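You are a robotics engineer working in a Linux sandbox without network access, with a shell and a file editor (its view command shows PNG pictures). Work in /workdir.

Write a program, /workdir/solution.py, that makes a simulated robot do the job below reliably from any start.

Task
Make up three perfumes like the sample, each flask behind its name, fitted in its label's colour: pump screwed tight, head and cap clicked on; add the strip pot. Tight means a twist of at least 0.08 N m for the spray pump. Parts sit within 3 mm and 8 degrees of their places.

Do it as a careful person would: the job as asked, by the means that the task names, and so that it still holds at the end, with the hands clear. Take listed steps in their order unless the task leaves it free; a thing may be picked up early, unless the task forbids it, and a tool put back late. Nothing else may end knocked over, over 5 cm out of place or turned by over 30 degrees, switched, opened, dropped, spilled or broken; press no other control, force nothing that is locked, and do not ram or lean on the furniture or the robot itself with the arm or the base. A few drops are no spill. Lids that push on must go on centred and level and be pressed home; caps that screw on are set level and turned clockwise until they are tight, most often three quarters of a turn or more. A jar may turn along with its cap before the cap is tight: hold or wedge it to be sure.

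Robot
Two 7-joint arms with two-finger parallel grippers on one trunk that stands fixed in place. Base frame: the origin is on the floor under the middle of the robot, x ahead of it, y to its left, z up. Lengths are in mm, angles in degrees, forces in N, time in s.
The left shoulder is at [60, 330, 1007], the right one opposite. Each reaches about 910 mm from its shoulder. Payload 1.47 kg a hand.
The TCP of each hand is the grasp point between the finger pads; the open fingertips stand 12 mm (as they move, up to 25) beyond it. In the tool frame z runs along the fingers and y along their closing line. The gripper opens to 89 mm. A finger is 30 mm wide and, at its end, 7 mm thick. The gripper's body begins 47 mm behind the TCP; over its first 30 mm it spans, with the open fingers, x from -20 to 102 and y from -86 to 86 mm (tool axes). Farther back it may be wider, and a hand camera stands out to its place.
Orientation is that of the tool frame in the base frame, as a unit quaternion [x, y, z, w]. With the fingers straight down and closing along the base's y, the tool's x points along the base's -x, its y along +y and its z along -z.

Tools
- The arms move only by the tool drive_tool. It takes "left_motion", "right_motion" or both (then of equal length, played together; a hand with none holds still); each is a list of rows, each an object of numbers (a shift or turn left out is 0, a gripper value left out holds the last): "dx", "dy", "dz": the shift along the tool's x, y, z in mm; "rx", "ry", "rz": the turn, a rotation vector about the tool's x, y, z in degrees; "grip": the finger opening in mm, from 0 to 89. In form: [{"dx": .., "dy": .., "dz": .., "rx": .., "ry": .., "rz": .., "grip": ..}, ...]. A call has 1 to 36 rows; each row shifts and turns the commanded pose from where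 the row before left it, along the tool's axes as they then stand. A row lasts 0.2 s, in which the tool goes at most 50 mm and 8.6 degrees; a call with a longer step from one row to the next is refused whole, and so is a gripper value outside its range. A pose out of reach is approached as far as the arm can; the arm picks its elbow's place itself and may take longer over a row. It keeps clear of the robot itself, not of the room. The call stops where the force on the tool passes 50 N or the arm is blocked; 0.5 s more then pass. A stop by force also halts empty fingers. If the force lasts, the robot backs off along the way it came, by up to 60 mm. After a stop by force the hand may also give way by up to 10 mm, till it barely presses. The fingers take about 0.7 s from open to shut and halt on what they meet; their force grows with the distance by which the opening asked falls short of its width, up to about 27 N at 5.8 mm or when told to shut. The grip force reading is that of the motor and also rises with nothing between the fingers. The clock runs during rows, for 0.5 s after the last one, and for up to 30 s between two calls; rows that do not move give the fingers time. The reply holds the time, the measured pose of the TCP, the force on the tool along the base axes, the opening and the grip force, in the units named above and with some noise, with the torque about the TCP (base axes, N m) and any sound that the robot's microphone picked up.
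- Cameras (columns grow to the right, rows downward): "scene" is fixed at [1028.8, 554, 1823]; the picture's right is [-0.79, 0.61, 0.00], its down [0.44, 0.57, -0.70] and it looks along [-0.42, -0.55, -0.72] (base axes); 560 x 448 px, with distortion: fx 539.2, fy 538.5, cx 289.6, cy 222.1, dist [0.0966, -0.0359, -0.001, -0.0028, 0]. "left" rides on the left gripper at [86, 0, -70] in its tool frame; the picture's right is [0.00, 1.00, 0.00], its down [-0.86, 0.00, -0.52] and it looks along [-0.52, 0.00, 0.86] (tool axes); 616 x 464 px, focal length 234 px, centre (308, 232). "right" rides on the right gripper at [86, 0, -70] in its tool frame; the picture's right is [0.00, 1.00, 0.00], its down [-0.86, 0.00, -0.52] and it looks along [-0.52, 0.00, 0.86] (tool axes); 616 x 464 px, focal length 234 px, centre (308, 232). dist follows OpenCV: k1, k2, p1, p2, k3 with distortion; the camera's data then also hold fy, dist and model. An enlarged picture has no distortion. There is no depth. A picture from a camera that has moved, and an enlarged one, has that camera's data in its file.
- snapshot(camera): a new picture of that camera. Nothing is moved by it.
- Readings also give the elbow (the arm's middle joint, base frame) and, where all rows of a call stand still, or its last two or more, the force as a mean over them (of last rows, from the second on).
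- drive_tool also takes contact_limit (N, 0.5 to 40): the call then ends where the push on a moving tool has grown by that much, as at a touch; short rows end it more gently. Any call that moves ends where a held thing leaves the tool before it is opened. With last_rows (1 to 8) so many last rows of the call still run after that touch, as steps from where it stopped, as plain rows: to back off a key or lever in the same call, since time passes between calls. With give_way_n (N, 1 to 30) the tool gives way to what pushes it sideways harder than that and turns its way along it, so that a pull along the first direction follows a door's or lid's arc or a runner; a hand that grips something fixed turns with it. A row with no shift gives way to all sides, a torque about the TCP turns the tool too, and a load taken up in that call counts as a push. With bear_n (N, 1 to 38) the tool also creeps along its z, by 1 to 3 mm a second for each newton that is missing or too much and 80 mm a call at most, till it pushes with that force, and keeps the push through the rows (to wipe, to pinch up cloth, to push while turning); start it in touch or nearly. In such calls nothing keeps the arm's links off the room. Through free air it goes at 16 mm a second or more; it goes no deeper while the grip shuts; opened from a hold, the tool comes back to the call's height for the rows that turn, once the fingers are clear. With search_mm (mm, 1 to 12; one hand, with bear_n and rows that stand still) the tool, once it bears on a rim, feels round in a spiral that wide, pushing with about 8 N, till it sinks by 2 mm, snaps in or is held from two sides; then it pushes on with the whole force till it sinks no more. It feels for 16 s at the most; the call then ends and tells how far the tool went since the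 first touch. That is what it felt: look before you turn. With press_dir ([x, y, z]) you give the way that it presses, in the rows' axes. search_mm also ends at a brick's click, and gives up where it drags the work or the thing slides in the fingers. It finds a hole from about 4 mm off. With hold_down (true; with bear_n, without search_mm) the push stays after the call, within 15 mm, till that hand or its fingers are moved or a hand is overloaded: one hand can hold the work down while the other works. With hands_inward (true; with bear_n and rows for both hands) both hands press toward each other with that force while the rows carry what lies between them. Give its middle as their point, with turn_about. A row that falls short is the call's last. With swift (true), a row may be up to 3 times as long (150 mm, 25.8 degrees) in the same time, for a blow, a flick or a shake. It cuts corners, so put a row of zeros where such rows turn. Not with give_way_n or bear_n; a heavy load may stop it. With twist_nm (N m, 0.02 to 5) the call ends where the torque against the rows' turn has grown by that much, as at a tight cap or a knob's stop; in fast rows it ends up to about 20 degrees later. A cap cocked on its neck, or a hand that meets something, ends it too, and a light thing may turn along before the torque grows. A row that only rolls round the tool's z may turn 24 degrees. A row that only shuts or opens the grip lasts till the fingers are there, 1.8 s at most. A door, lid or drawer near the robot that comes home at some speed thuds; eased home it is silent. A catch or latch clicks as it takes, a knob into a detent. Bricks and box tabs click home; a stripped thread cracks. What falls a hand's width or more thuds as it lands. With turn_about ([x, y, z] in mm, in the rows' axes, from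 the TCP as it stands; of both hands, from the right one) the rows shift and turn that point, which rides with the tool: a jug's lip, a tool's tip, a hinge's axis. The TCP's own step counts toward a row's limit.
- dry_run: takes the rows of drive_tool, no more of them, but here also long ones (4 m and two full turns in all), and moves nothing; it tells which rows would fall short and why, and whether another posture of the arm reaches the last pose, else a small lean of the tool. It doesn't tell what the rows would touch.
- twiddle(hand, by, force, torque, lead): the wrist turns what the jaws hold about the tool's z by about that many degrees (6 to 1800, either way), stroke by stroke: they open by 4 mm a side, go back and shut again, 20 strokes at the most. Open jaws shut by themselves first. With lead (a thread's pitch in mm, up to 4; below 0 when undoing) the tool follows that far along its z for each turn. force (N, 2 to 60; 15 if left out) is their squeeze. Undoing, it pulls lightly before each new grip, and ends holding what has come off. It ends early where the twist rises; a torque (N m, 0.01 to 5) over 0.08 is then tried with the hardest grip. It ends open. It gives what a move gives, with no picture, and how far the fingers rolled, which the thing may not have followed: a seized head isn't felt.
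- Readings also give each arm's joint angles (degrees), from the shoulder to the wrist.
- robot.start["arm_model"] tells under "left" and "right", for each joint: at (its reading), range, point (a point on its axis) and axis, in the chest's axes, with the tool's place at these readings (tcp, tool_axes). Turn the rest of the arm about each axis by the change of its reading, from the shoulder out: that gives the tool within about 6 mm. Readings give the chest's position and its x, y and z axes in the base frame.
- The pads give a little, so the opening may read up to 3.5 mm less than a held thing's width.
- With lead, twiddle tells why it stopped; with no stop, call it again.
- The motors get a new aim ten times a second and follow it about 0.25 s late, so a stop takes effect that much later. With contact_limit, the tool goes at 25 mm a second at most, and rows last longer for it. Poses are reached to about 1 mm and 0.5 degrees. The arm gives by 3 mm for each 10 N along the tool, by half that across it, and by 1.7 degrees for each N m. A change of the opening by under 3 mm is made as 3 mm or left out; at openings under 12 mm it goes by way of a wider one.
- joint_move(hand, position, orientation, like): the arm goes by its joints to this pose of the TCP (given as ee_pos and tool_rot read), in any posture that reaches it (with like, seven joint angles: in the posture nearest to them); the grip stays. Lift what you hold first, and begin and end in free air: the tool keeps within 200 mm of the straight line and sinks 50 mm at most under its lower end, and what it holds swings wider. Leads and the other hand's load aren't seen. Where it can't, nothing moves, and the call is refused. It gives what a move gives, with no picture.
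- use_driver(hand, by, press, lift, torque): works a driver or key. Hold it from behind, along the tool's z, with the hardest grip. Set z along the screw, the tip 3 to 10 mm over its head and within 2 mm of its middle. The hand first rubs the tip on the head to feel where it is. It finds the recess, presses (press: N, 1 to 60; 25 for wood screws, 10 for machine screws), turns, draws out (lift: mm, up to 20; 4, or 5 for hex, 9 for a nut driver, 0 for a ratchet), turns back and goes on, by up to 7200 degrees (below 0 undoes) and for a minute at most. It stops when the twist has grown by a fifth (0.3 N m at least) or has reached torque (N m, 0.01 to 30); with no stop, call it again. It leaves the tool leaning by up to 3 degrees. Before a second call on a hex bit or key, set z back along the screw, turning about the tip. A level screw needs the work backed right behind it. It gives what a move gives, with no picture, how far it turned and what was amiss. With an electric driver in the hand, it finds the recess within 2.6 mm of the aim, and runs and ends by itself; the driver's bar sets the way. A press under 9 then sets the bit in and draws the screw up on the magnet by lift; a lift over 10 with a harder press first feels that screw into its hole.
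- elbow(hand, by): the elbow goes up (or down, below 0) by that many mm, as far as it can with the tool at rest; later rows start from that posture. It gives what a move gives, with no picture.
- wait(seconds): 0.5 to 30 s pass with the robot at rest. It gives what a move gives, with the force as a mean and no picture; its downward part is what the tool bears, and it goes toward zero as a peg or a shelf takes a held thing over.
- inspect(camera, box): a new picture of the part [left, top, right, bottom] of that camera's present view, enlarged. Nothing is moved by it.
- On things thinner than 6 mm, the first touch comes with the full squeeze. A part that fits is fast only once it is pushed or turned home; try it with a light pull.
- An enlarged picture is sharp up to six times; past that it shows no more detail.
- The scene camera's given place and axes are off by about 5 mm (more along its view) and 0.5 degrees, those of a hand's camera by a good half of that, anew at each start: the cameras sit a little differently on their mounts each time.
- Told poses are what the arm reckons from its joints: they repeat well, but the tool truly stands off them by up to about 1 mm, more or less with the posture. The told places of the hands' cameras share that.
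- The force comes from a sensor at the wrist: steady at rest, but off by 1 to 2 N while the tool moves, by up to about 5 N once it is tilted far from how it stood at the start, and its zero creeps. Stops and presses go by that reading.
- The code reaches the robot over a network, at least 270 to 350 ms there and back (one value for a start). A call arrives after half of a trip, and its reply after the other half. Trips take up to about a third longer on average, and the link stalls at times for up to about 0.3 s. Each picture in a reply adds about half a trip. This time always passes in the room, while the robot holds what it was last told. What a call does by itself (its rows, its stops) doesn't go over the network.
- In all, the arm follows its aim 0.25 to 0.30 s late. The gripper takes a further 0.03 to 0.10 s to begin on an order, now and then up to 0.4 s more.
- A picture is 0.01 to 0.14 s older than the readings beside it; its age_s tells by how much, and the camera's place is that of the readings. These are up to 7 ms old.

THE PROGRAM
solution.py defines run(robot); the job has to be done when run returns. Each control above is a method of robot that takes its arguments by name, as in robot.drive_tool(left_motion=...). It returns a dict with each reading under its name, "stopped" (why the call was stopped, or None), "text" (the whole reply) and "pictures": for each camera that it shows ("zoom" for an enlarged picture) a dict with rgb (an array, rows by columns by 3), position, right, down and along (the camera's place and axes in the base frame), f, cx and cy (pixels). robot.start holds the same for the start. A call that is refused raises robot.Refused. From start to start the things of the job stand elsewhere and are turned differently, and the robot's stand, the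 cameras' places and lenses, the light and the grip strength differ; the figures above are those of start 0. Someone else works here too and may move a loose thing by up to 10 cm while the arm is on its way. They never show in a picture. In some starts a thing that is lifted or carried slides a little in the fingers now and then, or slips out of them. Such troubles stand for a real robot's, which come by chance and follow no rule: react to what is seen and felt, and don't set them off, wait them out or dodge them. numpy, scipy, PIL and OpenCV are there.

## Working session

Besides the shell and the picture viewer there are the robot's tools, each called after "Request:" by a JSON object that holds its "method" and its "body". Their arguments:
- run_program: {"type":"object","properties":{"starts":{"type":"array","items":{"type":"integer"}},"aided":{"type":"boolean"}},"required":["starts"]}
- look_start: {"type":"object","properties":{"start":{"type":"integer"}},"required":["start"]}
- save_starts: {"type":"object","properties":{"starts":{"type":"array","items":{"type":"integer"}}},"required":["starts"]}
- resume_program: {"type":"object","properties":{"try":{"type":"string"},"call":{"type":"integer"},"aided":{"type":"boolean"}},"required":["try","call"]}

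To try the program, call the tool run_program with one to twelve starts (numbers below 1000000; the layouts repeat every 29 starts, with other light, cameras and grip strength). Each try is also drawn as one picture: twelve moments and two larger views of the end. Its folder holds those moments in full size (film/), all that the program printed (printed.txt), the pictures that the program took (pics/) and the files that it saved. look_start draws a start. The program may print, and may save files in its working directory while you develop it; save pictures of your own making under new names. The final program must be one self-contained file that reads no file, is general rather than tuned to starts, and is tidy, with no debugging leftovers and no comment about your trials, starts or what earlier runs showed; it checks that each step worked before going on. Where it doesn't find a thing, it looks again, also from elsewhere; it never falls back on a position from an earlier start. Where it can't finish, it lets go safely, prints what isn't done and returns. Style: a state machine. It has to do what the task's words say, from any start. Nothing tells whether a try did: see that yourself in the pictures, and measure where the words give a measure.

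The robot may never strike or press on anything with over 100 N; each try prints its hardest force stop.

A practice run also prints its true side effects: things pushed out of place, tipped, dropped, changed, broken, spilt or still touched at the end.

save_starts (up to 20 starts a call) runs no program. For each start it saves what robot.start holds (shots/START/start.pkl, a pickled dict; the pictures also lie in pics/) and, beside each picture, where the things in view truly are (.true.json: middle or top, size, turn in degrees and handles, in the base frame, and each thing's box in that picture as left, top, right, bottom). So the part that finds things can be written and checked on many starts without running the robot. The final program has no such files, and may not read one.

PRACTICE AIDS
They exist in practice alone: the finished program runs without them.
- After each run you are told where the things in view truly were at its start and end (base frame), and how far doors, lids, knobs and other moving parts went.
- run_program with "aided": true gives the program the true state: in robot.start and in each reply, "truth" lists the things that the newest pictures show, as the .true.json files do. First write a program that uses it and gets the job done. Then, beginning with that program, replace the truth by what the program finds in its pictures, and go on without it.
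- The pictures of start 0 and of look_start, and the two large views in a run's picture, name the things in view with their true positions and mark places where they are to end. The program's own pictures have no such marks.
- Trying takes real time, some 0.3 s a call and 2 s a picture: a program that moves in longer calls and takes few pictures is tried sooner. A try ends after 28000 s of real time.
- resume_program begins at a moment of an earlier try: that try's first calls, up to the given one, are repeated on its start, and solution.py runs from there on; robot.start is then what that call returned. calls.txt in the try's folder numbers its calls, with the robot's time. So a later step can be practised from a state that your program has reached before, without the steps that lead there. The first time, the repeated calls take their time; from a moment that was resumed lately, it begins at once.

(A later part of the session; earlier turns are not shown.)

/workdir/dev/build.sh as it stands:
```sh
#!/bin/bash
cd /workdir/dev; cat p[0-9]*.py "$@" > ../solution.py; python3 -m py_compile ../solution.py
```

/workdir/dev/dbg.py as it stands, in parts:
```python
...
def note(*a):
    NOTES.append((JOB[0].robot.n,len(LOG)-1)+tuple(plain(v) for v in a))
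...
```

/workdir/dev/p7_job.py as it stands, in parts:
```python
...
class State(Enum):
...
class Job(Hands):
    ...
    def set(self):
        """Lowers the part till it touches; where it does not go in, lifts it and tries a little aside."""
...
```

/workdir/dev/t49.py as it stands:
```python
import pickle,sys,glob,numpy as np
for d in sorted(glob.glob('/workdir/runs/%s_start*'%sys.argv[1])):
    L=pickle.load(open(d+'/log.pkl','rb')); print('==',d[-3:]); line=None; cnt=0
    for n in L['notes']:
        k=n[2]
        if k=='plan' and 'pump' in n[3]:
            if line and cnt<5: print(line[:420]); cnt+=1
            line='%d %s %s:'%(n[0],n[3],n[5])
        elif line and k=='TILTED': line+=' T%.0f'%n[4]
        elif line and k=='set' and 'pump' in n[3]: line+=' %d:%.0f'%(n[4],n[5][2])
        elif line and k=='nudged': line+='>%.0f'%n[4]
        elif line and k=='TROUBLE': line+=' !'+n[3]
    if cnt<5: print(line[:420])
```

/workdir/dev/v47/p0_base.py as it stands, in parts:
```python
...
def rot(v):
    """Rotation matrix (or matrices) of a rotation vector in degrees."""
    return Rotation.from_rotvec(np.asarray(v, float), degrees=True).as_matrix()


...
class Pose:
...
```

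```bash
cd /workdir/dev; cat > tilt.py <<'EOF'

def inject(job):
    """false in-hand tilt for pumps; ends after the pumps"""
    import random
    rng=random.Random(int(abs(job.readings['left_ee_pos'][0]*10+job.readings['right_ee_pos'][1]*1000))); seen=set()
    carry,choose=job.carry,job.choose
    def carry2():
        if job.part.kind=='pump' and job.part not in seen:
            seen.add(job.part); a=rng.choice([-rng.uniform(5,22),-rng.uniform(12,22),rng.uniform(5,13)]); b=rng.uniform(-4,4)
            job.held=Pose(job.held.p,rot(Y*a)@rot(X*b)@job.held.R); note('TILTED',job.part.name,a)
        return carry()
    def choose2():
        st=choose()
        return State.END if job.step.rank>1 or job.step.tries>3 else st
    job.carry,job.choose=carry2,choose2
EOF
./build.sh dbg.py tilt.py; sed -i "s/        elif line and k=='TROUBLE'/        elif line and k=='sighted': line+=' S(%.0f,%.0f)'%tuple(n[3][:2])\n&/" t49.py
```

```text
(no output)
```

Request:
{"method": "run_program", "body": {"starts": [260,254,250,248,245,242], "aided": true}}

```text
start 260: the program ran to its end; ended at 712 s after 346 calls; force stops 0; side effects: none; picture: runs/041_start260/film.png
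truly, at the start (base frame, mm): iris flask middle [616.0, 240.0, 799.0], turned -75.0 degrees; cedar flask middle [686.0, 240.0, 799.0], turned -110.0 degrees; rose flask middle [546.0, 240.0, 799.0], turned -82.0 degrees; strip pot middle [729.0, -361.0, 801.0], turned 13.0 degrees; spray pump middle [683.0, -140.0, 805.0], turned -90.0 degrees; spray head middle [537.0, -205.0, 774.0], turned -90.0 degrees; flask cap middle [697.0, 337.0, 782.0], turned 179.0 degrees; spray pump middle [547.0, -140.0, 805.0], turned -90.0 degrees; spray head middle [590.0, -214.0, 774.0], turned 111.0 degrees; flask cap middle [616.0, 318.0, 786.0], turned -90.0 degrees; spray pump middle [615.0, -140.0, 805.0], turned -90.0 degrees; spray head middle [637.0, -205.0, 774.0], turned -90.0 degrees; flask cap middle [546.0, 318.0, 786.0], turned -90.0 degrees; perfume stand middle [593.0, 50.0, 779.0], turned -90.0 degrees; craft board middle [615.0, 50.0, 787.0], turned -90.0 degrees; sample spray middle [703.0, 82.0, 818.0], turned -90.0 degrees
truly, at the end (base frame, mm): iris flask middle [605.0, 141.0, 807.0], turned -88.0 degrees; cedar flask middle [604.0, 75.0, 807.0], turned -88.0 degrees; rose flask middle [604.0, 9.0, 807.0], turned -88.0 degrees; strip pot middle [729.0, -361.0, 801.0], turned 13.0 degrees; spray pump middle [605.0, 141.0, 819.0], turned -134.0 degrees; spray head middle [537.0, -205.0, 774.0], turned -90.0 degrees; flask cap middle [697.0, 339.0, 783.0], turned 90.0 degrees; spray pump middle [604.0, 75.0, 819.0], turned -157.0 degrees; spray head middle [590.0, -214.0, 774.0], turned 111.0 degrees; flask cap middle [616.0, 318.0, 786.0], turned -90.0 degrees; spray pump middle [604.0, 9.0, 819.0], turned 172.0 degrees; spray head middle [637.0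, -205.0, 774.0], turned -90.0 degrees; flask cap middle [546.0, 318.0, 786.0], turned -90.0 degrees; perfume stand middle [592.0, 50.0, 779.0], turned -90.0 degrees; craft board middle [615.0, 50.0, 787.0], turned -90.0 degrees; sample spray middle [702.0, 82.0, 818.0], turned -90.0 degrees
truly, parts that move: palette lid turns from 0 (shut) to 115 (open) degrees: -0 at the start, -0 to -0 on the way, -0 at the end; right bench drawer slides from 0 (shut) to 280 (open) mm: 0 at the start, 0 to 0 on the way, 0 at the end
calls 346 t 711.8 cpu 48

start 254: the program ran to its end; ended at 780 s after 403 calls; force stops 0; side effects: none; picture: runs/041_start254/film.png
truly, at the start (base frame, mm): iris flask middle [716.0, 140.0, 799.0], turned -75.0 degrees; cedar flask middle [767.0, 136.0, 799.0], turned 74.0 degrees; rose flask middle [633.0, 134.0, 799.0], turned 6.0 degrees; strip pot middle [734.0, -425.0, 775.0], turned 2.0 degrees; spray pump middle [783.0, -240.0, 805.0], turned -90.0 degrees; spray head middle [637.0, -305.0, 774.0], turned -90.0 degrees; flask cap middle [774.0, 232.0, 782.0], turned 116.0 degrees; spray pump middle [647.0, -240.0, 805.0], turned -90.0 degrees; spray head middle [687.0, -305.0, 774.0], turned -90.0 degrees; flask cap middle [698.0, 235.0, 782.0], turned 158.0 degrees; spray pump middle [715.0, -240.0, 805.0], turned -90.0 degrees; flask cap middle [646.0, 218.0, 786.0], turned -90.0 degrees
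truly, at the end (base frame, mm): iris flask middle [704.0, 41.0, 807.0], turned -88.0 degrees; cedar flask middle [704.0, -24.0, 807.0], turned 92.0 degrees; rose flask middle [704.0, -90.0, 807.0], turned 92.0 degrees; strip pot middle [734.0, -425.0, 775.0], turned 2.0 degrees; spray pump middle [704.0, 41.0, 819.0], turned -60.0 degrees; spray head middle [637.0, -305.0, 774.0], turned -90.0 degrees; flask cap middle [774.0, 232.0, 783.0], turned 173.0 degrees; spray pump middle [704.0, -24.0, 819.0], turned -62.0 degrees; flask cap middle [695.0, 234.0, 783.0], turned -158.0 degrees; spray pump middle [704.0, -90.0, 819.0], turned -44.0 degrees; flask cap middle [646.0, 218.0, 786.0], turned -90.0 degrees; perfume stand middle [692.0, -50.0, 779.0], turned -90.0 degrees; craft board middle [715.0, -50.0, 787.0], turned -90.0 degrees; sample spray middle [802.0, -18.0, 818.0], turned -90.0 degrees; middle bench drawer middle [778.0, -50.0, 653.0], slid to 0.0 (shut 0.0, open 280.0); silver ring middle [959.0, -80.0, 767.0], turned 180.0 degrees
truly, parts that move: palette lid turns from 0 (shut) to 115 (open) degrees: -0 at the start, -0 to -0 on the way, -0 at the end; middle bench drawer slides from 0 (shut) to 280 (open) mm: 0 at the start, 0 to 0 on the way, 0 at the end
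calls 403 t 779.4 cpu 51

start 250: the program ran to its end; ended at 659 s after 332 calls; force stops 0; side effects: none; picture: runs/041_start250/film.png
truly, at the start (base frame, mm): iris flask middle [615.0, 90.0, 799.0], turned -75.0 degrees; cedar flask middle [691.0, 79.0, 799.0], turned 12.0 degrees; rose flask middle [553.0, 75.0, 799.0], turned -78.0 degrees; strip pot middle [720.0, -404.0, 809.0], turned -164.0 degrees; spray pump middle [684.0, -290.0, 805.0], turned -90.0 degrees; spray head middle [538.0, -355.0, 774.0], turned -90.0 degrees; flask cap middle [686.0, 168.0, 786.0], turned -90.0 degrees; spray pump middle [548.0, -290.0, 805.0], turned -90.0 degrees; spray head middle [588.0, -355.0, 774.0], turned -90.0 degrees; flask cap middle [616.0, 168.0, 786.0], turned -90.0 degrees; spray pump middle [616.0, -290.0, 805.0], turned -90.0 degrees; flask cap middle [546.0, 168.0, 786.0], turned -90.0 degrees; nail polish cap middle [760.0, 311.0, 799.0], turned -88.0 degrees
truly, at the end (base frame, mm): iris flask middle [604.0, -8.0, 807.0], turned -88.0 degrees; cedar flask middle [604.0, -74.0, 807.0], turned -88.0 degrees; rose flask middle [605.0, -140.0, 807.0], turned -90.0 degrees; strip pot middle [720.0, -404.0, 809.0], turned -164.0 degrees; spray pump middle [604.0, -8.0, 819.0], turned -119.0 degrees; flask cap middle [685.0, 168.0, 786.0], turned -90.0 degrees; spray pump middle [604.0, -74.0, 819.0], turned -99.0 degrees; flask cap middle [615.0, 168.0, 786.0], turned -90.0 degrees; spray pump middle [605.0, -140.0, 819.0], turned -75.0 degrees; flask cap middle [545.0, 168.0, 786.0], turned -90.0 degrees; perfume stand middle [592.0, -100.0, 779.0], turned -90.0 degrees; craft board middle [615.0, -100.0, 787.0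], turned -90.0 degrees; sample spray middle [702.0, -68.0, 818.0], turned -90.0 degrees; middle bench drawer middle [678.0, -100.0, 653.0], slid to 0.0 (shut 0.0, open 280.0); silver ring middle [859.0, -130.0, 767.0], turned 180.0 degrees; face cloth middle [828.0, -268.0, 761.0], its own corners [[755.0, -189.0, 761.0], [751.0, -336.0, 761.0], [898.0, -344.0, 761.0], [902.0, -197.0, 762.0]], 100% lying open
truly, parts that move: palette lid turns from 0 (shut) to 115 (open) degrees: -0 at the start, -0 to -0 on the way, -0 at the end; middle bench drawer slides from 0 (shut) to 280 (open) mm: 0 at the start, 0 to 0 on the way, 0 at the end
calls 332 t 659.2 cpu 47

start 248: the program ran to its end; ended at 737 s after 380 calls; force stops 0; side effects: none; picture: runs/041_start248/film.png
truly, at the start (base frame, mm): iris flask middle [671.0, 80.0, 799.0], turned 133.0 degrees; cedar flask middle [736.0, 90.0, 799.0], turned -110.0 degrees; rose flask middle [596.0, 90.0, 799.0], turned -82.0 degrees; strip pot middle [730.0, -237.0, 809.0], turned 144.0 degrees; spray pump middle [733.0, -290.0, 805.0], turned -90.0 degrees; spray head middle [587.0, -355.0, 774.0], turned -90.0 degrees; flask cap middle [736.0, 168.0, 786.0], turned -90.0 degrees; spray pump middle [597.0, -290.0, 805.0], turned -90.0 degrees; spray head middle [637.0, -355.0, 774.0], turned -90.0 degrees; flask cap middle [652.0, 170.0, 782.0], turned 11.0 degrees; spray pump middle [665.0, -290.0, 805.0], turned -90.0 degrees; spray head middle [687.0, -355.0, 774.0], turned -90.0 degrees; flask cap middle [596.0, 187.0, 782.0], turned -2.0 degrees; perfume stand middle [642.0, -100.0, 779.0], turned -90.0 degrees; craft board middle [665.0, -100.0, 787.0], turned -90.0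 degrees; sample spray middle [752.0, -68.0, 818.0], turned -90.0 degrees
truly, at the end (base frame, mm): iris flask middle [654.0, -8.0, 807.0], turned 92.0 degrees; cedar flask middle [654.0, -74.0, 807.0], turned -88.0 degrees; rose flask middle [654.0, -140.0, 807.0], turned -88.0 degrees; strip pot middle [729.0, -237.0, 809.0], turned 144.0 degrees; spray pump middle [654.0, -8.0, 819.0], turned -46.0 degrees; spray head middle [587.0, -355.0, 774.0], turned -90.0 degrees; flask cap middle [735.0, 168.0, 786.0], turned -90.0 degrees; spray pump middle [654.0, -74.0, 819.0], turned 175.0 degrees; spray head middle [637.0, -355.0, 774.0], turned -90.0 degrees; flask cap middle [652.0, 173.0, 783.0], turned 97.0 degrees; spray pump middle [654.0, -140.0, 819.0], turned -10.0 degrees; spray head middle [687.0, -355.0, 774.0], turned -90.0 degrees; flask cap middle [596.0, 184.0, 783.0], turned -91.0 degrees; perfume stand middle [642.0, -100.0, 779.0], turned -90.0 degrees; sample spray middle [752.0, -68.0, 818.0], turned -90.0 degrees; craft board middle [665.0, -100.0, 787.0], turned -90.0 degrees
truly, parts that move: palette lid turns from 0 (shut) to 115 (open) degrees: -0 at the start, -0 to -0 on the way, -0 at the end; right bench drawer slides from 0 (shut) to 280 (open) mm: 0 at the start, 0 to 0 on the way, 0 at the end
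[233] set: the black pump does not go to its place
calls 380 t 736.6 cpu 59

start 245: the program ran to its end; ended at 675 s after 341 calls; force stops 0; side effects: none; picture: runs/041_start245/film.png
truly, at the start (base frame, mm): iris flask middle [653.0, 55.0, 799.0], turned 131.0 degrees; cedar flask middle [736.0, 40.0, 799.0], turned -110.0 degrees; rose flask middle [596.0, 40.0, 799.0], turned -82.0 degrees; strip pot middle [763.0, -466.0, 809.0], turned 25.0 degrees; spray pump middle [733.0, -340.0, 805.0], turned -90.0 degrees; spray head middle [572.0, -419.0, 774.0], turned -100.0 degrees; flask cap middle [736.0, 118.0, 786.0], turned -90.0 degrees; spray pump middle [597.0, -340.0, 805.0], turned -90.0 degrees; spray head middle [637.0, -405.0, 774.0], turned -90.0 degrees; flask cap middle [648.0, 124.0, 782.0], turned 51.0 degrees; spray pump middle [665.0, -340.0, 805.0], turned -90.0 degrees; spray head middle [687.0, -405.0, 774.0], turned -90.0 degrees; flask cap middle [583.0, 107.0, 782.0], turned 130.0 degrees; perfume stand middle [642.0, -150.0, 779.0], turned -90.0 degrees; craft board middle [665.0, -150.0, 787.0], turned -90.0 degrees; sample spray middle [752.0, -118.0, 818.0], turned -90.0 degrees
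truly, at the end (base frame, mm): iris flask middle [654.0, -58.0, 807.0], turned 89.0 degrees; cedar flask middle [654.0, -125.0, 807.0], turned -90.0 degrees; rose flask middle [654.0, -190.0, 807.0], turned -88.0 degrees; strip pot middle [762.0, -466.0, 809.0], turned 25.0 degrees; spray pump middle [654.0, -58.0, 819.0], turned -78.0 degrees; spray head middle [572.0, -419.0, 774.0], turned -100.0 degrees; flask cap middle [735.0, 118.0, 786.0], turned -90.0 degrees; spray pump middle [654.0, -125.0, 819.0], turned -131.0 degrees; spray head middle [637.0, -405.0, 774.0], turned -90.0 degrees; flask cap middle [647.0, 126.0, 783.0], turned 131.0 degrees; spray pump middle [654.0, -190.0, 819.0], turned -161.0 degrees; spray head middle [687.0, -405.0, 774.0], turned -90.0 degrees; flask cap middle [580.0, 106.0, 783.0], turned -157.0 degrees; perfume stand middle [642.0, -150.0, 779.0], turned -90.0 degrees; craft board middle [665.0, -150.0, 787.0], turned -90.0 degrees; sample spray middle [752.0, -118.0, 818.0], turned -90.0 degrees
truly, parts that move: palette lid turns from 0 (shut) to 115 (open) degrees: -0 at the start, -0 to -0 on the way, -0 at the end
calls 341 t 674.8 cpu 46

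start 242: the program ran to its end; ended at 663 s after 329 calls; force stops 0; side effects: none; picture: runs/041_start242/film.png
truly, at the start (base frame, mm): iris flask middle [618.0, 210.0, 799.0], turned -8.0 degrees; cedar flask middle [686.0, 190.0, 799.0], turned -110.0 degrees; rose flask middle [546.0, 190.0, 799.0], turned -82.0 degrees; strip pot middle [609.0, -370.0, 775.0], turned 178.0 degrees; spray pump middle [683.0, -190.0, 805.0], turned -90.0 degrees; spray head middle [537.0, -255.0, 774.0], turned -90.0 degrees; flask cap middle [682.0, 252.0, 782.0], turned -116.0 degrees; spray pump middle [547.0, -190.0, 805.0], turned -90.0 degrees; spray head middle [587.0, -255.0, 774.0], turned -90.0 degrees; flask cap middle [616.0, 268.0, 786.0], turned -90.0 degrees; spray pump middle [615.0, -190.0, 805.0], turned -90.0 degrees; spray head middle [651.0, -241.0, 774.0], turned -72.0 degrees; flask cap middle [546.0, 268.0, 786.0], turned -90.0 degrees; perfume stand middle [593.0, 0.0, 779.0], turned -90.0 degrees; craft board middle [615.0, 0.0, 787.0], turned -90.0 degrees; sample spray middle [703.0, 32.0, 818.0], turned -90.0 degrees
truly, at the end (base frame, mm): iris flask middle [604.0, 92.0, 807.0], turned 92.0 degrees; cedar flask middle [604.0, 26.0, 807.0], turned -88.0 degrees; rose flask middle [604.0, -40.0, 807.0], turned -88.0 degrees; strip pot middle [609.0, -370.0, 775.0], turned 178.0 degrees; spray pump middle [604.0, 92.0, 819.0], turned -100.0 degrees; spray head middle [537.0, -255.0, 774.0], turned -90.0 degrees; flask cap middle [681.0, 250.0, 783.0], turned -131.0 degrees; spray pump middle [604.0, 26.0, 819.0], turned -148.0 degrees; spray head middle [587.0, -255.0, 774.0], turned -90.0 degrees; flask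 cap middle [616.0, 268.0, 786.0], turned -90.0 degrees; spray pump middle [604.0, -40.0, 819.0], turned -30.0 degrees; spray head middle [650.0, -241.0, 774.0], turned -72.0 degrees; flask cap middle [546.0, 268.0, 786.0], turned -90.0 degrees; perfume stand middle [592.0, 0.0, 779.0], turned -90.0 degrees; craft board middle [615.0, 0.0, 787.0], turned -90.0 degrees; sample spray middle [702.0, 32.0, 818.0], turned -90.0 degrees
truly, parts that move: palette lid turns from 0 (shut) to 115 (open) degrees: -0 at the start, -0 to -0 on the way, -0 at the end
calls 329 t 662.4 cpu 47
```

```bash
cd /workdir/dev; python3 t49.py 041
```

```text
== 242
123 gold pump r4.3 10/3>9/-40 w21: T11 3:36 S(11,0) 11:0
194 black pump r3.4 0/43>0/-33 w21: T-18 18:34 S(-0,0) 0:-0
264 red pump r3.4 0/-72>0/-28 w21: T-8 8:37 S(-0,-0) 0:4>0
== 245
143 gold pump r4.3 10/35>9/21 w21: T11 3:36 S(9,0) 9:0
209 black pump r3.4 0/40>0/-19 w21: T-20 20:12 S(-4,0) 4:4>0
278 red pump r3.4 0/73>0/-13 w21: T-8 9:36 S(0,0) 0:4>0
== 248
136 gold pump r4.3 10/34>9/49 w21: T-22 32:32 S(8,0) 8:3>0
207 black pump r3.4 0/89>0/-23 w21: T-17 17:9 S(-7,-0) 7:49 S(-17,-0) !SET
277 red pump r3.4 0/-76>0/-17 w21: T-20 21:10 S(-1,-0) 1:-2
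== 250
130 gold pump r3.4 0/27>0/-30 w21: T8 8:47 S(-2,0) 2:4>-0
204 black pump r3.4 0/-3>0/-25 w21: T-20 20:9 S(0,0) 0:0
270 red pump r3.4 0/-19>0/-19 w21: T11 11:36 S(-1,0) 1:3>1
== 254
129 gold pump r5.0 20/-23>20/-16 w21: T-19 39:10 S(18,0) 19:48 S(18,0) 19:2>1
234 black pump r5.0 20/-39>20/-28 w21: T-13 33:36 S(20,0) 21:4>0
323 red pump r4.3 9/-54>9/-21 w21: T-18 28:9 S(4,-0) 4:-0
== 260
131 gold pump r5.0 20/32>20/-45 w21: T12 8:35 S(19,0) 20:4>-0
205 black pump r4.3 9/49>10/-39 w21: T-19 29:8 S(7,0) 7:4>-0
281 red pump r3.4 0/84>0/-31 w21: T12 12:36 S(-1,0) 1:3>0
```

```bash
cd /workdir/dev; mkdir -p v48; cp p[0-9]*.py v48/; ./build.sh dbg.py
```

```text
(no output)
```

Request:
{"method": "run_program", "body": {"starts": [260,254,261,262,263,264,265,266,267,268,269,270], "aided": true}}

```text
start 260: the program ran to its end; ended at 1188 s after 640 calls; force stops 0; side effects: none; picture: runs/042_start260/film.png
truly, at the start (base frame, mm): iris flask middle [616.0, 240.0, 799.0], turned -75.0 degrees; cedar flask middle [686.0, 240.0, 799.0], turned -110.0 degrees; rose flask middle [546.0, 240.0, 799.0], turned -82.0 degrees; strip pot middle [729.0, -361.0, 801.0], turned 13.0 degrees; spray pump middle [683.0, -140.0, 805.0], turned -90.0 degrees; spray head middle [537.0, -205.0, 774.0], turned -90.0 degrees; flask cap middle [697.0, 337.0, 782.0], turned 179.0 degrees; spray pump middle [547.0, -140.0, 805.0], turned -90.0 degrees; spray head middle [590.0, -214.0, 774.0], turned 111.0 degrees; flask cap middle [616.0, 318.0, 786.0], turned -90.0 degrees; spray pump middle [615.0, -140.0, 805.0], turned -90.0 degrees; spray head middle [637.0, -205.0, 774.0], turned -90.0 degrees; flask cap middle [546.0, 318.0, 786.0],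 turned -90.0 degrees; perfume stand middle [593.0, 50.0, 779.0], turned -90.0 degrees; craft board middle [615.0, 50.0, 787.0], turned -90.0 degrees; sample spray middle [703.0, 82.0, 818.0], turned -90.0 degrees
truly, at the end (base frame, mm): iris flask middle [605.0, 142.0, 807.0], turned -90.0 degrees; cedar flask middle [604.0, 76.0, 807.0], turned -90.0 degrees; rose flask middle [605.0, 10.0, 807.0], turned -90.0 degrees; strip pot middle [604.0, -52.0, 817.0], turned 148.0 degrees; spray pump middle [605.0, 142.0, 819.0], turned -75.0 degrees; spray head middle [605.0, 142.0, 852.0], turned -98.0 degrees; flask cap middle [605.0, 142.0, 847.0], turned 86.0 degrees; spray pump middle [604.0, 76.0, 819.0], turned -125.0 degrees; flask cap middle [604.0, 76.0, 847.0], turned -61.0 degrees; spray pump middle [605.0, 10.0, 819.0], turned -164.0 degrees; flask cap middle [605.0, 10.0, 847.0], turned -14.0 degrees
truly, parts that move: palette lid turns from 0 (shut) to 115 (open) degrees: -0 at the start, -0 to -0 on the way, -0 at the end; right bench drawer slides from 0 (shut) to 280 (open) mm: 0 at the start, 0 to 0 on the way, 0 at the end; face brush head turns from 0 (shut) to 360 (open) degrees: 0 at the start, 0 to 0 on the way, 0 at the end; left bench drawer slides from 0 (shut) to 280 (open) mm: 0 at the start, 0 to 0 on the way, 0 at the end
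[75] carry: the left hand was stopped: stopped in row 5 (left hand): the held thing left the tool; the commanded pose is now the measured one
done: three perfumes and the strip pot are on the stand
calls 640 t 1188.1 cpu 105

start 254: the program ran to its end; ended at 1093 s after 602 calls; force stops 0; side effects: none; picture: runs/042_start254/film.png
truly, at the start (base frame, mm): iris flask middle [716.0, 140.0, 799.0], turned -75.0 degrees; cedar flask middle [767.0, 136.0, 799.0], turned 74.0 degrees; rose flask middle [633.0, 134.0, 799.0], turned 6.0 degrees; strip pot middle [734.0, -425.0, 775.0], turned 2.0 degrees; spray pump middle [783.0, -240.0, 805.0], turned -90.0 degrees; spray head middle [637.0, -305.0, 774.0], turned -90.0 degrees; flask cap middle [774.0, 232.0, 782.0], turned 116.0 degrees; spray pump middle [647.0, -240.0, 805.0], turned -90.0 degrees; spray head middle [687.0, -305.0, 774.0], turned -90.0 degrees; flask cap middle [698.0, 235.0, 782.0], turned 158.0 degrees; spray pump middle [715.0, -240.0, 805.0], turned -90.0 degrees; flask cap middle [646.0, 218.0, 786.0], turned -90.0 degrees
truly, at the end (base frame, mm): iris flask middle [706.0, 42.0, 807.0], turned -90.0 degrees; cedar flask middle [704.0, -25.0, 807.0], turned 90.0 degrees; rose flask middle [706.0, -90.0, 807.0], turned 90.0 degrees; strip pot middle [705.0, -152.0, 817.0], turned -168.0 degrees; spray pump middle [706.0, 42.0, 819.0], turned -91.0 degrees; spray head middle [706.0, 42.0, 852.0], turned -132.0 degrees; flask cap middle [706.0, 42.0, 847.0], turned 100.0 degrees; spray pump middle [704.0, -25.0, 819.0], turned -34.0 degrees; flask cap middle [704.0, -25.0, 847.0], turned 76.0 degrees; spray pump middle [706.0, -90.0, 819.0], turned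 -47.0 degrees; flask cap middle [706.0, -90.0, 847.0], turned 165.0 degrees
truly, parts that move: palette lid turns from 0 (shut) to 115 (open) degrees: -0 at the start, -0 to -0 on the way, -0 at the end; middle bench drawer slides from 0 (shut) to 280 (open) mm: 0 at the start, 0 to 0 on the way, 0 at the end; right bench drawer slides from 0 (shut) to 280 (open) mm: 0 at the start, 0 to 0 on the way, 0 at the end; left bench drawer slides from 0 (shut) to 280 (open) mm: 0 at the start, 0 to 0 on the way, 0 at the end
done: three perfumes and the strip pot are on the stand
calls 602 t 1092.9 cpu 63

start 261: the program ran to its end; ended at 1000 s after 518 calls; force stops 0; side effects: none; picture: runs/042_start261/film.png
truly, at the start (base frame, mm): iris flask middle [667.0, 51.0, 799.0], turned 59.0 degrees; cedar flask middle [736.0, 40.0, 799.0], turned -110.0 degrees; rose flask middle [590.0, 56.0, 799.0], turned 17.0 degrees; strip pot middle [675.0, -462.0, 809.0], turned -55.0 degrees; spray pump middle [733.0, -340.0, 805.0], turned -90.0 degrees; spray head middle [587.0, -405.0, 774.0], turned -90.0 degrees; flask cap middle [736.0, 118.0, 786.0], turned -90.0 degrees; spray pump middle [597.0, -340.0, 805.0], turned -90.0 degrees; spray head middle [640.0, -389.0, 774.0], turned -63.0 degrees; flask cap middle [666.0, 118.0, 786.0], turned -90.0 degrees; spray pump middle [665.0, -340.0, 805.0], turned -90.0 degrees; spray head middle [701.0, -387.0, 774.0], turned 16.0 degrees; flask cap middle [596.0, 118.0, 786.0], turned -90.0 degrees; perfume stand middle [642.0, -150.0, 779.0], turned -90.0 degrees; craft board middle [665.0, -150.0, 787.0], turned -90.0 degrees; sample spray middle [752.0, -118.0, 818.0], turned -90.0 degrees
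truly, at the end (base frame, mm): iris flask middle [655.0, -59.0, 807.0], turned 90.0 degrees; cedar flask middle [655.0, -124.0, 807.0], turned -90.0 degrees; rose flask middle [655.0, -190.0, 807.0], turned -90.0 degrees; strip pot middle [654.0, -252.0, 817.0], turned -19.0 degrees; spray pump middle [655.0, -59.0, 819.0], turned -164.0 degrees; spray head middle [655.0, -59.0, 852.0], turned -25.0 degrees; flask cap middle [655.0, -59.0, 847.0], turned -177.0 degrees; spray pump middle [655.0, -124.0, 819.0], turned -12.0 degrees; flask cap middle [655.0, -124.0, 847.0], turned -180.0 degrees; spray pump middle [655.0, -190.0, 819.0], turned -29.0 degrees; flask cap middle [655.0, -190.0, 847.0], turned 133.0 degrees
truly, parts that move: palette lid turns from 0 (shut) to 115 (open) degrees: -0 at the start, -0 to -0 on the way, -0 at the end; right bench drawer slides from 0 (shut) to 280 (open) mm: 0 at the start, 0 to 0 on the way, 0 at the end; left bench drawer slides from 0 (shut) to 280 (open) mm: 0 at the start, 0 to 0 on the way, 0 at the end
done: three perfumes and the strip pot are on the stand
calls 518 t 1000.3 cpu 55

start 262: the program ran to its end; ended at 1038 s after 540 calls; force stops 0; side effects: none; picture: runs/042_start262/film.png
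truly, at the start (base frame, mm): iris flask middle [648.0, 195.0, 799.0], turned 26.0 degrees; cedar flask middle [736.0, 190.0, 799.0], turned -110.0 degrees; rose flask middle [596.0, 190.0, 799.0], turned -82.0 degrees; strip pot middle [650.0, -304.0, 809.0], turned -115.0 degrees; spray pump middle [733.0, -190.0, 805.0], turned -90.0 degrees; spray head middle [587.0, -255.0, 774.0], turned -90.0 degrees; flask cap middle [736.0, 268.0, 786.0], turned -90.0 degrees; spray pump middle [611.0, -163.0, 779.0], turned 46.0 degrees; spray head middle [653.0, -241.0, 774.0], turned 77.0 degrees; flask cap middle [666.0, 268.0, 786.0], turned -90.0 degrees; spray pump middle [665.0, -190.0, 805.0], turned -90.0 degrees; spray head middle [687.0, -255.0, 774.0], turned -90.0 degrees; flask cap middle [605.0, 256.0, 782.0], turned 95.0 degrees; wiping sponge middle [850.0, -590.0, 775.0]; perfume stand middle [642.0, 0.0, 779.0], turned -90.0 degrees
truly, at the end (base frame, mm): iris flask middle [656.0, 92.0, 807.0], turned 90.0 degrees; cedar flask middle [655.0, 25.0, 807.0], turned -90.0 degrees; rose flask middle [654.0, -40.0, 807.0], turned -89.0 degrees; strip pot middle [654.0, -101.0, 817.0], turned 5.0 degrees; spray pump middle [656.0, 92.0, 819.0], turned -118.0 degrees; spray head middle [656.0, 92.0, 852.0], turned -140.0 degrees; flask cap middle [656.0, 92.0, 847.0], turned -135.0 degrees; spray pump middle [655.0, 25.0, 819.0], turned 164.0 degrees; flask cap middle [655.0, 25.0, 847.0], turned -151.0 degrees; spray pump middle [654.0, -40.0, 819.0], turned -172.0 degrees; flask cap middle [654.0, -40.0, 847.0], turned -137.0 degrees
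truly, parts that move: palette lid turns from 0 (shut) to 115 (open) degrees: -0 at the start, -0 to -0 on the way, -0 at the end; right bench drawer slides from 0 (shut) to 280 (open) mm: 0 at the start, 0 to 0 on the way, 0 at the end; left bench drawer slides from 0 (shut) to 280 (open) mm: 0 at the start, 0 to 0 on the way, 0 at the end
done: three perfumes and the strip pot are on the stand
calls 540 t 1037.7 cpu 58

start 263: the program ran to its end; ended at 1109 s after 611 calls; force stops 0; side effects: none; picture: runs/042_start263/film.png
truly, at the start (base frame, mm): iris flask middle [716.0, 90.0, 799.0], turned -75.0 degrees; cedar flask middle [799.0, 93.0, 799.0], turned -9.0 degrees; rose flask middle [646.0, 90.0, 799.0], turned -82.0 degrees; strip pot middle [633.0, -393.0, 809.0], turned 82.0 degrees; spray pump middle [783.0, -290.0, 805.0], turned -90.0 degrees; spray head middle [637.0, -355.0, 774.0], turned -90.0 degrees; flask cap middle [786.0, 168.0, 786.0], turned -90.0 degrees; spray pump middle [647.0, -290.0, 805.0], turned -90.0 degrees; spray head middle [687.0, -355.0, 774.0], turned -90.0 degrees; flask cap middle [734.0, 170.0, 782.0], turned -144.0 degrees; spray pump middle [715.0, -290.0, 805.0], turned -90.0 degrees; spray head middle [737.0, -355.0, 774.0], turned -90.0 degrees; flask cap middle [641.0, 151.0, 782.0], turned 174.0 degrees
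truly, at the end (base frame, mm): iris flask middle [704.0, -9.0, 807.0], turned -90.0 degrees; cedar flask middle [704.0, -75.0, 807.0], turned -90.0 degrees; rose flask middle [705.0, -141.0, 807.0], turned -90.0 degrees; strip pot middle [704.0, -203.0, 817.0], turned 131.0 degrees; spray pump middle [704.0, -9.0, 819.0], turned -103.0 degrees; spray head middle [704.0, -9.0, 852.0], turned -122.0 degrees; flask cap middle [704.0, -9.0, 847.0], turned -149.0 degrees; spray pump middle [704.0, -75.0, 819.0], turned -13.0 degrees; flask cap middle [704.0, -75.0, 847.0], turned -12.0 degrees; spray pump middle [705.0, -141.0, 819.0], turned -60.0 degrees; flask cap middle [705.0, -141.0, 847.0], turned 109.0 degrees
truly, parts that move: palette lid turns from 0 (shut) to 115 (open) degrees: -0 at the start, -0 to -0 on the way, -0 at the end; right bench drawer slides from 0 (shut) to 280 (open) mm: 0 at the start, 0 to 0 on the way, 0 at the end; left bench drawer slides from 0 (shut) to 280 (open) mm: 0 at the start, 0 to 0 on the way, 0 at the end
[486] pick: the black cap is not where it was seen
done: three perfumes and the strip pot are on the stand
calls 611 t 1109.1 cpu 66

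start 264: the program ran to its end; ended at 1091 s after 581 calls; force stops 0; side effects: none; picture: runs/042_start264/film.png
truly, at the start (base frame, mm): iris flask middle [666.0, 190.0, 799.0], turned -75.0 degrees; cedar flask middle [720.0, 209.0, 799.0], turned 30.0 degrees; rose flask middle [596.0, 190.0, 799.0], turned -82.0 degrees; strip pot middle [674.0, -367.0, 801.0], turned 82.0 degrees; spray pump middle [733.0, -190.0, 805.0], turned -90.0 degrees; spray head middle [580.0, -240.0, 774.0], turned 156.0 degrees; flask cap middle [736.0, 268.0, 786.0], turned -90.0 degrees; spray pump middle [597.0, -190.0, 805.0], turned -90.0 degrees; spray head middle [640.0, -240.0, 774.0], turned -26.0 degrees; flask cap middle [662.0, 287.0, 782.0], turned 9.0 degrees; spray pump middle [665.0, -190.0, 805.0], turned -90.0 degrees; spray head middle [687.0, -255.0, 774.0], turned -90.0 degrees; flask cap middle [582.0, 279.0, 782.0], turned -157.0 degrees
truly, at the end (base frame, mm): iris flask middle [655.0, 92.0, 807.0], turned -90.0 degrees; cedar flask middle [655.0, 26.0, 807.0], turned -90.0 degrees; rose flask middle [655.0, -40.0, 807.0], turned -90.0 degrees; strip pot middle [654.0, -103.0, 817.0], turned -160.0 degrees; spray pump middle [655.0, 92.0, 819.0], turned -125.0 degrees; spray head middle [655.0, 92.0, 852.0], turned -105.0 degrees; flask cap middle [655.0, 92.0, 847.0], turned 148.0 degrees; spray pump middle [655.0, 26.0, 819.0], turned -180.0 degrees; flask cap middle [655.0, 26.0, 847.0], turned -153.0 degrees; spray pump middle [655.0, -40.0, 819.0], turned -27.0 degrees; flask cap middle [655.0, -40.0, 847.0], turned -178.0 degrees
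truly, parts that move: palette lid turns from 0 (shut) to 115 (open) degrees: -0 at the start, -0 to -0 on the way, -0 at the end; right bench drawer slides from 0 (shut) to 280 (open) mm: 0 at the start, 0 to 0 on the way, 0 at the end; left bench drawer slides from 0 (shut) to 280 (open) mm: 0 at the start, 0 to 0 on the way, 0 at the end
done: three perfumes and the strip pot are on the stand
calls 581 t 1090.9 cpu 66

start 265: the program ran to its end; ended at 1867 s after 888 calls; force stops 0; side effects: none; picture: runs/042_start265/film.png
truly, at the start (base frame, mm): iris flask middle [616.0, 140.0, 799.0], turned -75.0 degrees; cedar flask middle [670.0, 139.0, 799.0], turned 11.0 degrees; rose flask middle [563.0, 155.0, 799.0], turned 173.0 degrees; strip pot middle [708.0, -367.0, 809.0], turned 46.0 degrees; spray pump middle [683.0, -240.0, 805.0], turned -90.0 degrees; spray head middle [540.0, -317.0, 774.0], turned -15.0 degrees; flask cap middle [686.0, 218.0, 786.0], turned -90.0 degrees; spray pump middle [547.0, -240.0, 805.0], turned -90.0 degrees; spray head middle [587.0, -305.0, 774.0], turned -90.0 degrees; flask cap middle [630.0, 223.0, 782.0], turned 46.0 degrees; spray pump middle [629.0, -271.0, 779.0], turned 133.0 degrees; spray head middle [637.0, -305.0, 774.0], turned -90.0 degrees; flask cap middle [546.0, 218.0, 786.0], turned -90.0 degrees; perfume stand middle [592.0, -50.0, 779.0], turned -90.0 degrees; craft board middle [615.0, -50.0, 787.0], turned -90.0 degrees; sample spray middle [702.0, -18.0, 818.0], turned -90.0 degrees
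truly, at the end (base frame, mm): iris flask middle [606.0, 42.0, 807.0], turned -90.0 degrees; cedar flask middle [606.0, -24.0, 807.0], turned -90.0 degrees; rose flask middle [652.0, -178.0, 787.0], turned -178.0 degrees; strip pot middle [605.0, -152.0, 817.0], turned 46.0 degrees; spray pump middle [606.0, 42.0, 819.0], turned -90.0 degrees; spray head middle [606.0, 42.0, 852.0], turned 54.0 degrees; flask cap middle [606.0, 42.0, 847.0], turned -104.0 degrees; spray pump middle [606.0, -24.0, 819.0], turned -159.0 degrees; flask cap middle [606.0, -24.0, 847.0], turned -147.0 degrees; spray pump middle [657.0, -161.0, 787.0], turned -17.0 degrees; spray head middle [638.0, -305.0, 774.0], turned -90.0 degrees; flask cap middle [546.0, 218.0, 786.0], turned -90.0 degrees
truly, parts that move: palette lid turns from 0 (shut) to 115 (open) degrees: -0 at the start, -0 to -0 on the way, -0 at the end; right bench drawer slides from 0 (shut) to 280 (open) mm: 0 at the start, 0 to 0 on the way, 0 at the end; face brush head turns from 0 (shut) to 360 (open) degrees: 0 at the start, 0 to 0 on the way, 0 at the end
[419] set: the red pump does not go to its place
look: the pink glass flask is not where it was seen
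[492] pick: the hand met something beside the pink glass flask
[530] pick: the hand met something beside the pink glass flask
[569] pick: the hand met something beside the pink glass flask
[610] pick: the hand met something beside the pink glass flask
[650] pick: the hand met something beside the pink glass flask
[685] pick: the hand met something beside the pink glass flask
plan: there is no way to take the pink glass flask now
plan: there is no way to take the pink glass flask now
plan: there is no way to take the pink glass flask now
plan: there is no way to take the pink glass flask now
not done: pink glass flask, red pump, red head, red cap
calls 888 t 1867.2 cpu 646

start 266: the program ran to its end; ended at 1942 s after 995 calls; force stops 0; side effects: none; picture: runs/042_start266/film.png
truly, at the start (base frame, mm): iris flask middle [597.0, 178.0, 799.0], turned 142.0 degrees; cedar flask middle [702.0, 171.0, 799.0], turned 103.0 degrees; rose flask middle [546.0, 190.0, 799.0], turned -82.0 degrees; strip pot middle [533.0, -298.0, 809.0], turned 101.0 degrees; spray pump middle [683.0, -190.0, 805.0], turned -90.0 degrees; spray head middle [571.0, -265.0, 774.0], turned 73.0 degrees; flask cap middle [686.0, 268.0, 786.0], turned -90.0 degrees; spray pump middle [547.0, -190.0, 805.0], turned -90.0 degrees; spray head middle [606.0, -268.0, 774.0], turned -105.0 degrees; flask cap middle [616.0, 268.0, 786.0], turned -90.0 degrees; spray pump middle [615.0, -190.0, 805.0], turned -90.0 degrees; spray head middle [637.0, -255.0, 774.0], turned -90.0 degrees; flask cap middle [546.0, 268.0, 786.0], turned -90.0 degrees; perfume stand middle [592.0, 0.0, 779.0], turned -90.0 degrees; craft board middle [615.0, 0.0, 787.0], turned -90.0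 degrees; sample spray middle [703.0, 32.0, 818.0], turned -90.0 degrees
truly, at the end (base frame, mm): iris flask middle [605.0, 92.0, 807.0], turned 90.0 degrees; cedar flask middle [605.0, 26.0, 807.0], turned 90.0 degrees; rose flask middle [605.0, -40.0, 807.0], turned -90.0 degrees; strip pot middle [604.0, -102.0, 817.0], turned 72.0 degrees; spray pump middle [605.0, 92.0, 819.0], turned -45.0 degrees; spray head middle [605.0, 92.0, 852.0], turned -61.0 degrees; flask cap middle [853.0, 63.0, 775.0], turned 17.0 degrees; flask cap middle [605.0, 26.0, 847.0], turned -43.0 degrees; spray pump middle [605.0, -40.0, 819.0], turned -104.0 degrees; flask cap middle [605.0, -40.0, 847.0], turned -103.0 degrees
truly, parts that move: palette lid turns from 0 (shut) to 115 (open) degrees: -0 at the start, -0 to -0 on the way, -0 at the end; face brush head turns from 0 (shut) to 360 (open) degrees: 0 at the start, 0 to 12.4 on the way, 11.6 at the end; right bench drawer slides from 0 (shut) to 280 (open) mm: 0 at the start, 0 to 0 on the way, 0 at the end; left bench drawer slides from 0 (shut) to 280 (open) mm: 0 at the start, 0 to 0 on the way, 0 at the end
[482] carry: the left hand was stopped: stopped in row 8 (left hand): the held thing left the tool; the commanded pose is now the measured one
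plan: there is no way to take the gold cap now
plan: there is no way to take the gold cap now
[545] pick: the hand met something beside the gold cap
[590] pick: the hand met something beside the gold cap
look: the gold cap is not where it was seen
[677] pick: the hand met something beside the gold cap
[723] pick: the hand met something beside the gold cap
[772] pick: the hand met something beside the gold cap
[817] plan: the left hand fell short of its goal
[887] pick: the hand met something beside the gold cap
[933] pick: the hand met something beside the gold cap
not done: gold cap
calls 995 t 1941.5 cpu 349

start 267: the program ran to its end; ended at 1736 s after 1008 calls; force stops 0; side effects: none; picture: runs/042_start267/film.png
truly, at the start (base frame, mm): iris flask middle [616.0, 140.0, 799.0], turned -75.0 degrees; cedar flask middle [686.0, 140.0, 799.0], turned -110.0 degrees; rose flask middle [546.0, 140.0, 799.0], turned -82.0 degrees; strip pot middle [516.0, -346.0, 809.0], turned 78.0 degrees; spray pump middle [683.0, -240.0, 805.0], turned -90.0 degrees; spray head middle [537.0, -305.0, 774.0], turned -90.0 degrees; flask cap middle [686.0, 218.0, 786.0], turned -90.0 degrees; spray pump middle [535.0, -267.0, 779.0], turned 84.0 degrees; spray head middle [587.0, -305.0, 774.0], turned -90.0 degrees; flask cap middle [616.0, 218.0, 786.0], turned -90.0 degrees; spray pump middle [631.0, -265.0, 779.0], turned 140.0 degrees; spray head middle [637.0, -305.0, 774.0], turned -90.0 degrees; flask cap middle [546.0, 218.0, 786.0], turned -90.0 degrees; perfume stand middle [592.0, -50.0, 779.0], turned -90.0 degrees; craft board middle [615.0, -50.0, 787.0], turned -90.0 degrees; sample spray middle [702.0, -18.0, 818.0], turned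 -90.0 degrees
truly, at the end (base frame, mm): iris flask middle [606.0, 42.0, 807.0], turned -90.0 degrees; cedar flask middle [652.0, -35.0, 795.0], turned -45.0 degrees; rose flask middle [605.0, -90.0, 807.0], turned -90.0 degrees; strip pot middle [605.0, -152.0, 817.0], turned 155.0 degrees; spray pump middle [606.0, 42.0, 819.0], turned 15.0 degrees; spray head middle [606.0, 42.0, 852.0], turned -75.0 degrees; flask cap middle [606.0, 42.0, 847.0], turned 135.0 degrees; spray pump middle [660.0, -21.0, 788.0], turned -2.0 degrees; spray head middle [588.0, -305.0, 774.0], turned -90.0 degrees; flask cap middle [616.0, 218.0, 786.0], turned -90.0 degrees; flask cap middle [605.0, -90.0, 847.0], turned 180.0 degrees
truly, parts that move: palette lid turns from 0 (shut) to 115 (open) degrees: -0 at the start, -0 to -0 on the way, -0 at the end; right bench drawer slides from 0 (shut) to 280 (open) mm: 0 at the start, 0 to 0 on the way, 0 at the end; face brush head turns from 0 (shut) to 360 (open) degrees: 0 at the start, 0 to 0 on the way, 0 at the end; left bench drawer slides from 0 (shut) to 280 (open) mm: 0 at the start, 0 to 0 on the way, 0 at the end
[516] set: the black pump does not go to its place
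look: the blue glass flask is not where it was seen
look: the blue glass flask is not where it was seen
look: the blue glass flask is not where it was seen
not done: blue glass flask, black pump, black head, black cap
calls 1008 t 1736.1 cpu 260

start 268: the program ran to its end; ended at 1967 s after 904 calls; force stops 0; side effects: none; picture: runs/042_start268/film.png
truly, at the start (base frame, mm): iris flask middle [666.0, 140.0, 799.0], turned -75.0 degrees; cedar flask middle [736.0, 140.0, 799.0], turned -110.0 degrees; rose flask middle [596.0, 140.0, 799.0], turned -82.0 degrees; strip pot middle [776.0, -410.0, 801.0], turned 166.0 degrees; spray pump middle [733.0, -240.0, 805.0], turned -90.0 degrees; spray head middle [601.0, -288.0, 774.0], turned 63.0 degrees; flask cap middle [736.0, 218.0, 786.0], turned -90.0 degrees; spray pump middle [597.0, -240.0, 805.0], turned -90.0 degrees; spray head middle [637.0, -305.0, 774.0], turned -90.0 degrees; flask cap middle [657.0, 233.0, 782.0], turned -97.0 degrees; spray pump middle [665.0, -240.0, 805.0], turned -90.0 degrees; spray head middle [687.0, -305.0, 774.0], turned -90.0 degrees; flask cap middle [596.0, 218.0, 786.0], turned -90.0 degrees; nail polish cap middle [810.0, 361.0, 799.0], turned -88.0 degrees; perfume stand middle [642.0, -50.0, 779.0], turned -90.0 degrees; nail polish cap middle [812.0, 407.0, 799.0], turned -102.0 degrees
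truly, at the end (base frame, mm): iris flask middle [667.0, -6.0, 807.0], turned -89.0 degrees; cedar flask middle [668.0, -72.0, 807.0], turned -89.0 degrees; rose flask middle [669.0, -138.0, 807.0], turned 91.0 degrees; strip pot middle [669.0, -200.0, 817.0], turned -91.0 degrees; spray pump middle [667.0, -6.0, 819.0], turned -86.0 degrees; flask cap middle [879.0, -29.0, 775.0], turned -138.0 degrees; flask cap middle [668.0, -72.0, 847.0], turned 118.0 degrees; flask cap middle [669.0, -138.0, 847.0], turned 164.0 degrees
truly, parts that move: palette lid turns from 0 (shut) to 115 (open) degrees: -0 at the start, -0 to -0 on the way, -0 at the end; right bench drawer slides from 0 (shut) to 280 (open) mm: 0 at the start, 0 to 0 on the way, 0 at the end; left bench drawer slides from 0 (shut) to 280 (open) mm: 0 at the start, 0 to 0 on the way, 0 at the end; face brush head turns from 0 (shut) to 360 (open) degrees: 0 at the start, 0 to 0 on the way, 0 at the end; face brush button slides from 0 (shut) to 2 (open) mm: -0 at the start, -0 to -0 on the way, -0 at the end
[77] carry: the right hand was stopped: stopped in row 8 (right hand): the held thing left the tool; the commanded pose is now the measured one
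[200] pick: the pink glass flask is not where it was seen
[253] pick: the pink glass flask is not where it was seen
look: the pink glass flask is not where it was seen
[722] carry: the left hand was stopped: stopped in row 11 (left hand): the held thing left the tool; the commanded pose is now the measured one
plan: there is no way to take the gold cap now
plan: there is no way to take the gold cap now
plan: there is no way to take the gold cap now
plan: there is no way to take the gold cap now
plan: there is no way to take the gold cap now
plan: there is no way to take the gold cap now
plan: there is no way to take the gold cap now
plan: there is no way to take the gold cap now
plan: there is no way to take the gold cap now
plan: there is no way to take the gold cap now
plan: there is no way to take the gold cap now
plan: there is no way to take the gold cap now
not done: gold cap
calls 904 t 1966.4 cpu 532

start 269: the program ran to its end; ended at 1052 s after 559 calls; force stops 0; side effects: none; picture: runs/042_start269/film.png
truly, at the start (base frame, mm): iris flask middle [666.0, 190.0, 799.0], turned -75.0 degrees; cedar flask middle [745.0, 194.0, 799.0], turned 107.0 degrees; rose flask middle [615.0, 206.0, 799.0], turned 78.0 degrees; strip pot middle [763.0, -363.0, 775.0], turned 4.0 degrees; spray pump middle [733.0, -190.0, 805.0], turned -90.0 degrees; spray head middle [587.0, -255.0, 774.0], turned -90.0 degrees; flask cap middle [736.0, 268.0, 786.0], turned -90.0 degrees; spray pump middle [597.0, -190.0, 805.0], turned -90.0 degrees; spray head middle [637.0, -255.0, 774.0], turned -90.0 degrees; flask cap middle [666.0, 268.0, 786.0], turned -90.0 degrees; spray pump middle [665.0, -190.0, 805.0], turned -90.0 degrees; spray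 head middle [685.0, -242.0, 774.0], turned -116.0 degrees; flask cap middle [603.0, 283.0, 783.0], turned 97.0 degrees
truly, at the end (base frame, mm): iris flask middle [656.0, 91.0, 807.0], turned -90.0 degrees; cedar flask middle [656.0, 25.0, 807.0], turned 90.0 degrees; rose flask middle [655.0, -41.0, 807.0], turned 90.0 degrees; strip pot middle [654.0, -102.0, 817.0], turned 171.0 degrees; flask cap middle [656.0, 91.0, 847.0], turned -89.0 degrees; flask cap middle [656.0, 25.0, 847.0], turned -142.0 degrees; flask cap middle [655.0, -41.0, 847.0], turned -164.0 degrees
truly, parts that move: palette lid turns from 0 (shut) to 115 (open) degrees: -0 at the start, -0 to -0 on the way, -0 at the end; right bench drawer slides from 0 (shut) to 280 (open) mm: 0 at the start, 0 to 0 on the way, 0 at the end; left bench drawer slides from 0 (shut) to 280 (open) mm: 0 at the start, 0 to 0 on the way, 0 at the end
done: three perfumes and the strip pot are on the stand
calls 559 t 1052.1 cpu 62

start 270: the program ran to its end; ended at 4282 s after 2575 calls; force stops 0; side effects: none; picture: runs/042_start270/film.png
truly, at the start (base frame, mm): iris flask middle [634.0, 90.0, 799.0], turned 90.0 degrees; cedar flask middle [686.0, 90.0, 799.0], turned -110.0 degrees; rose flask middle [539.0, 105.0, 799.0], turned -110.0 degrees; strip pot middle [547.0, -418.0, 809.0], turned 27.0 degrees; spray pump middle [683.0, -290.0, 805.0], turned -90.0 degrees; spray head middle [551.0, -364.0, 774.0], turned -36.0 degrees; flask cap middle [676.0, 183.0, 782.0], turned -131.0 degrees; spray pump middle [547.0, -290.0, 805.0], turned -90.0 degrees; spray head middle [587.0, -355.0, 774.0], turned -90.0 degrees; flask cap middle [616.0, 168.0,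 786.0], turned -90.0 degrees; spray pump middle [615.0, -290.0, 805.0], turned -90.0 degrees; spray head middle [637.0, -355.0, 774.0], turned -90.0 degrees; flask cap middle [546.0, 168.0, 786.0], turned -90.0 degrees; wiping sponge middle [800.0, -690.0, 775.0]
truly, at the end (base frame, mm): iris flask middle [606.0, -16.0, 806.0], turned 90.0 degrees; cedar flask middle [605.0, -74.0, 807.0], turned -90.0 degrees; rose flask middle [606.0, -140.0, 807.0], turned -90.0 degrees; strip pot middle [604.0, -203.0, 817.0], turned 73.0 degrees; spray pump middle [552.0, -511.0, 770.0], turned -62.0 degrees; spray head middle [551.0, -364.0, 774.0], turned -36.0 degrees; flask cap middle [678.0, 182.0, 783.0], turned -35.0 degrees; spray pump middle [605.0, -74.0, 819.0], turned -78.0 degrees; flask cap middle [605.0, -74.0, 847.0], turned 147.0 degrees; spray pump middle [606.0, -140.0, 819.0], turned -98.0 degrees; flask cap middle [606.0, -140.0, 847.0], turned -166.0 degrees
truly, parts that move: palette lid turns from 0 (shut) to 115 (open) degrees: -0 at the start, -0 to -0 on the way, -0 at the end; right bench drawer slides from 0 (shut) to 280 (open) mm: 0 at the start, 0 to 0 on the way, 0 at the end; face brush head turns from 0 (shut) to 360 (open) degrees: 0 at the start, 0 to 0 on the way, 0 at the end; left bench drawer slides from 0 (shut) to 280 (open) mm: 0 at the start, 0 to 0 on the way, 0 at the end
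[117] carry: the left hand was stopped: stopped in row 6 (left hand): the held thing left the tool; the commanded pose is now the measured one
[156] pick: the yellow glass flask is not where it was seen
[352] set: the gold pump does not go to its place
[656] set: the gold pump does not go to its place
[847] set: the gold pump does not go to its place
[1037] set: the gold pump does not go to its place
[1232] set: the gold pump does not go to its place
[1421] set: the gold pump does not go to its place
[1610] set: the gold pump does not go to its place
[1802] set: the gold pump does not go to its place
[1989] set: the gold pump does not go to its place
[1994] recover: the right hand fell short of its goal
[2187] set: the gold pump does not go to its place
[2380] set: the gold pump does not go to its place
not done: yellow glass flask, gold pump, gold head, gold cap
calls 2575 t 4281.4 cpu 607
```

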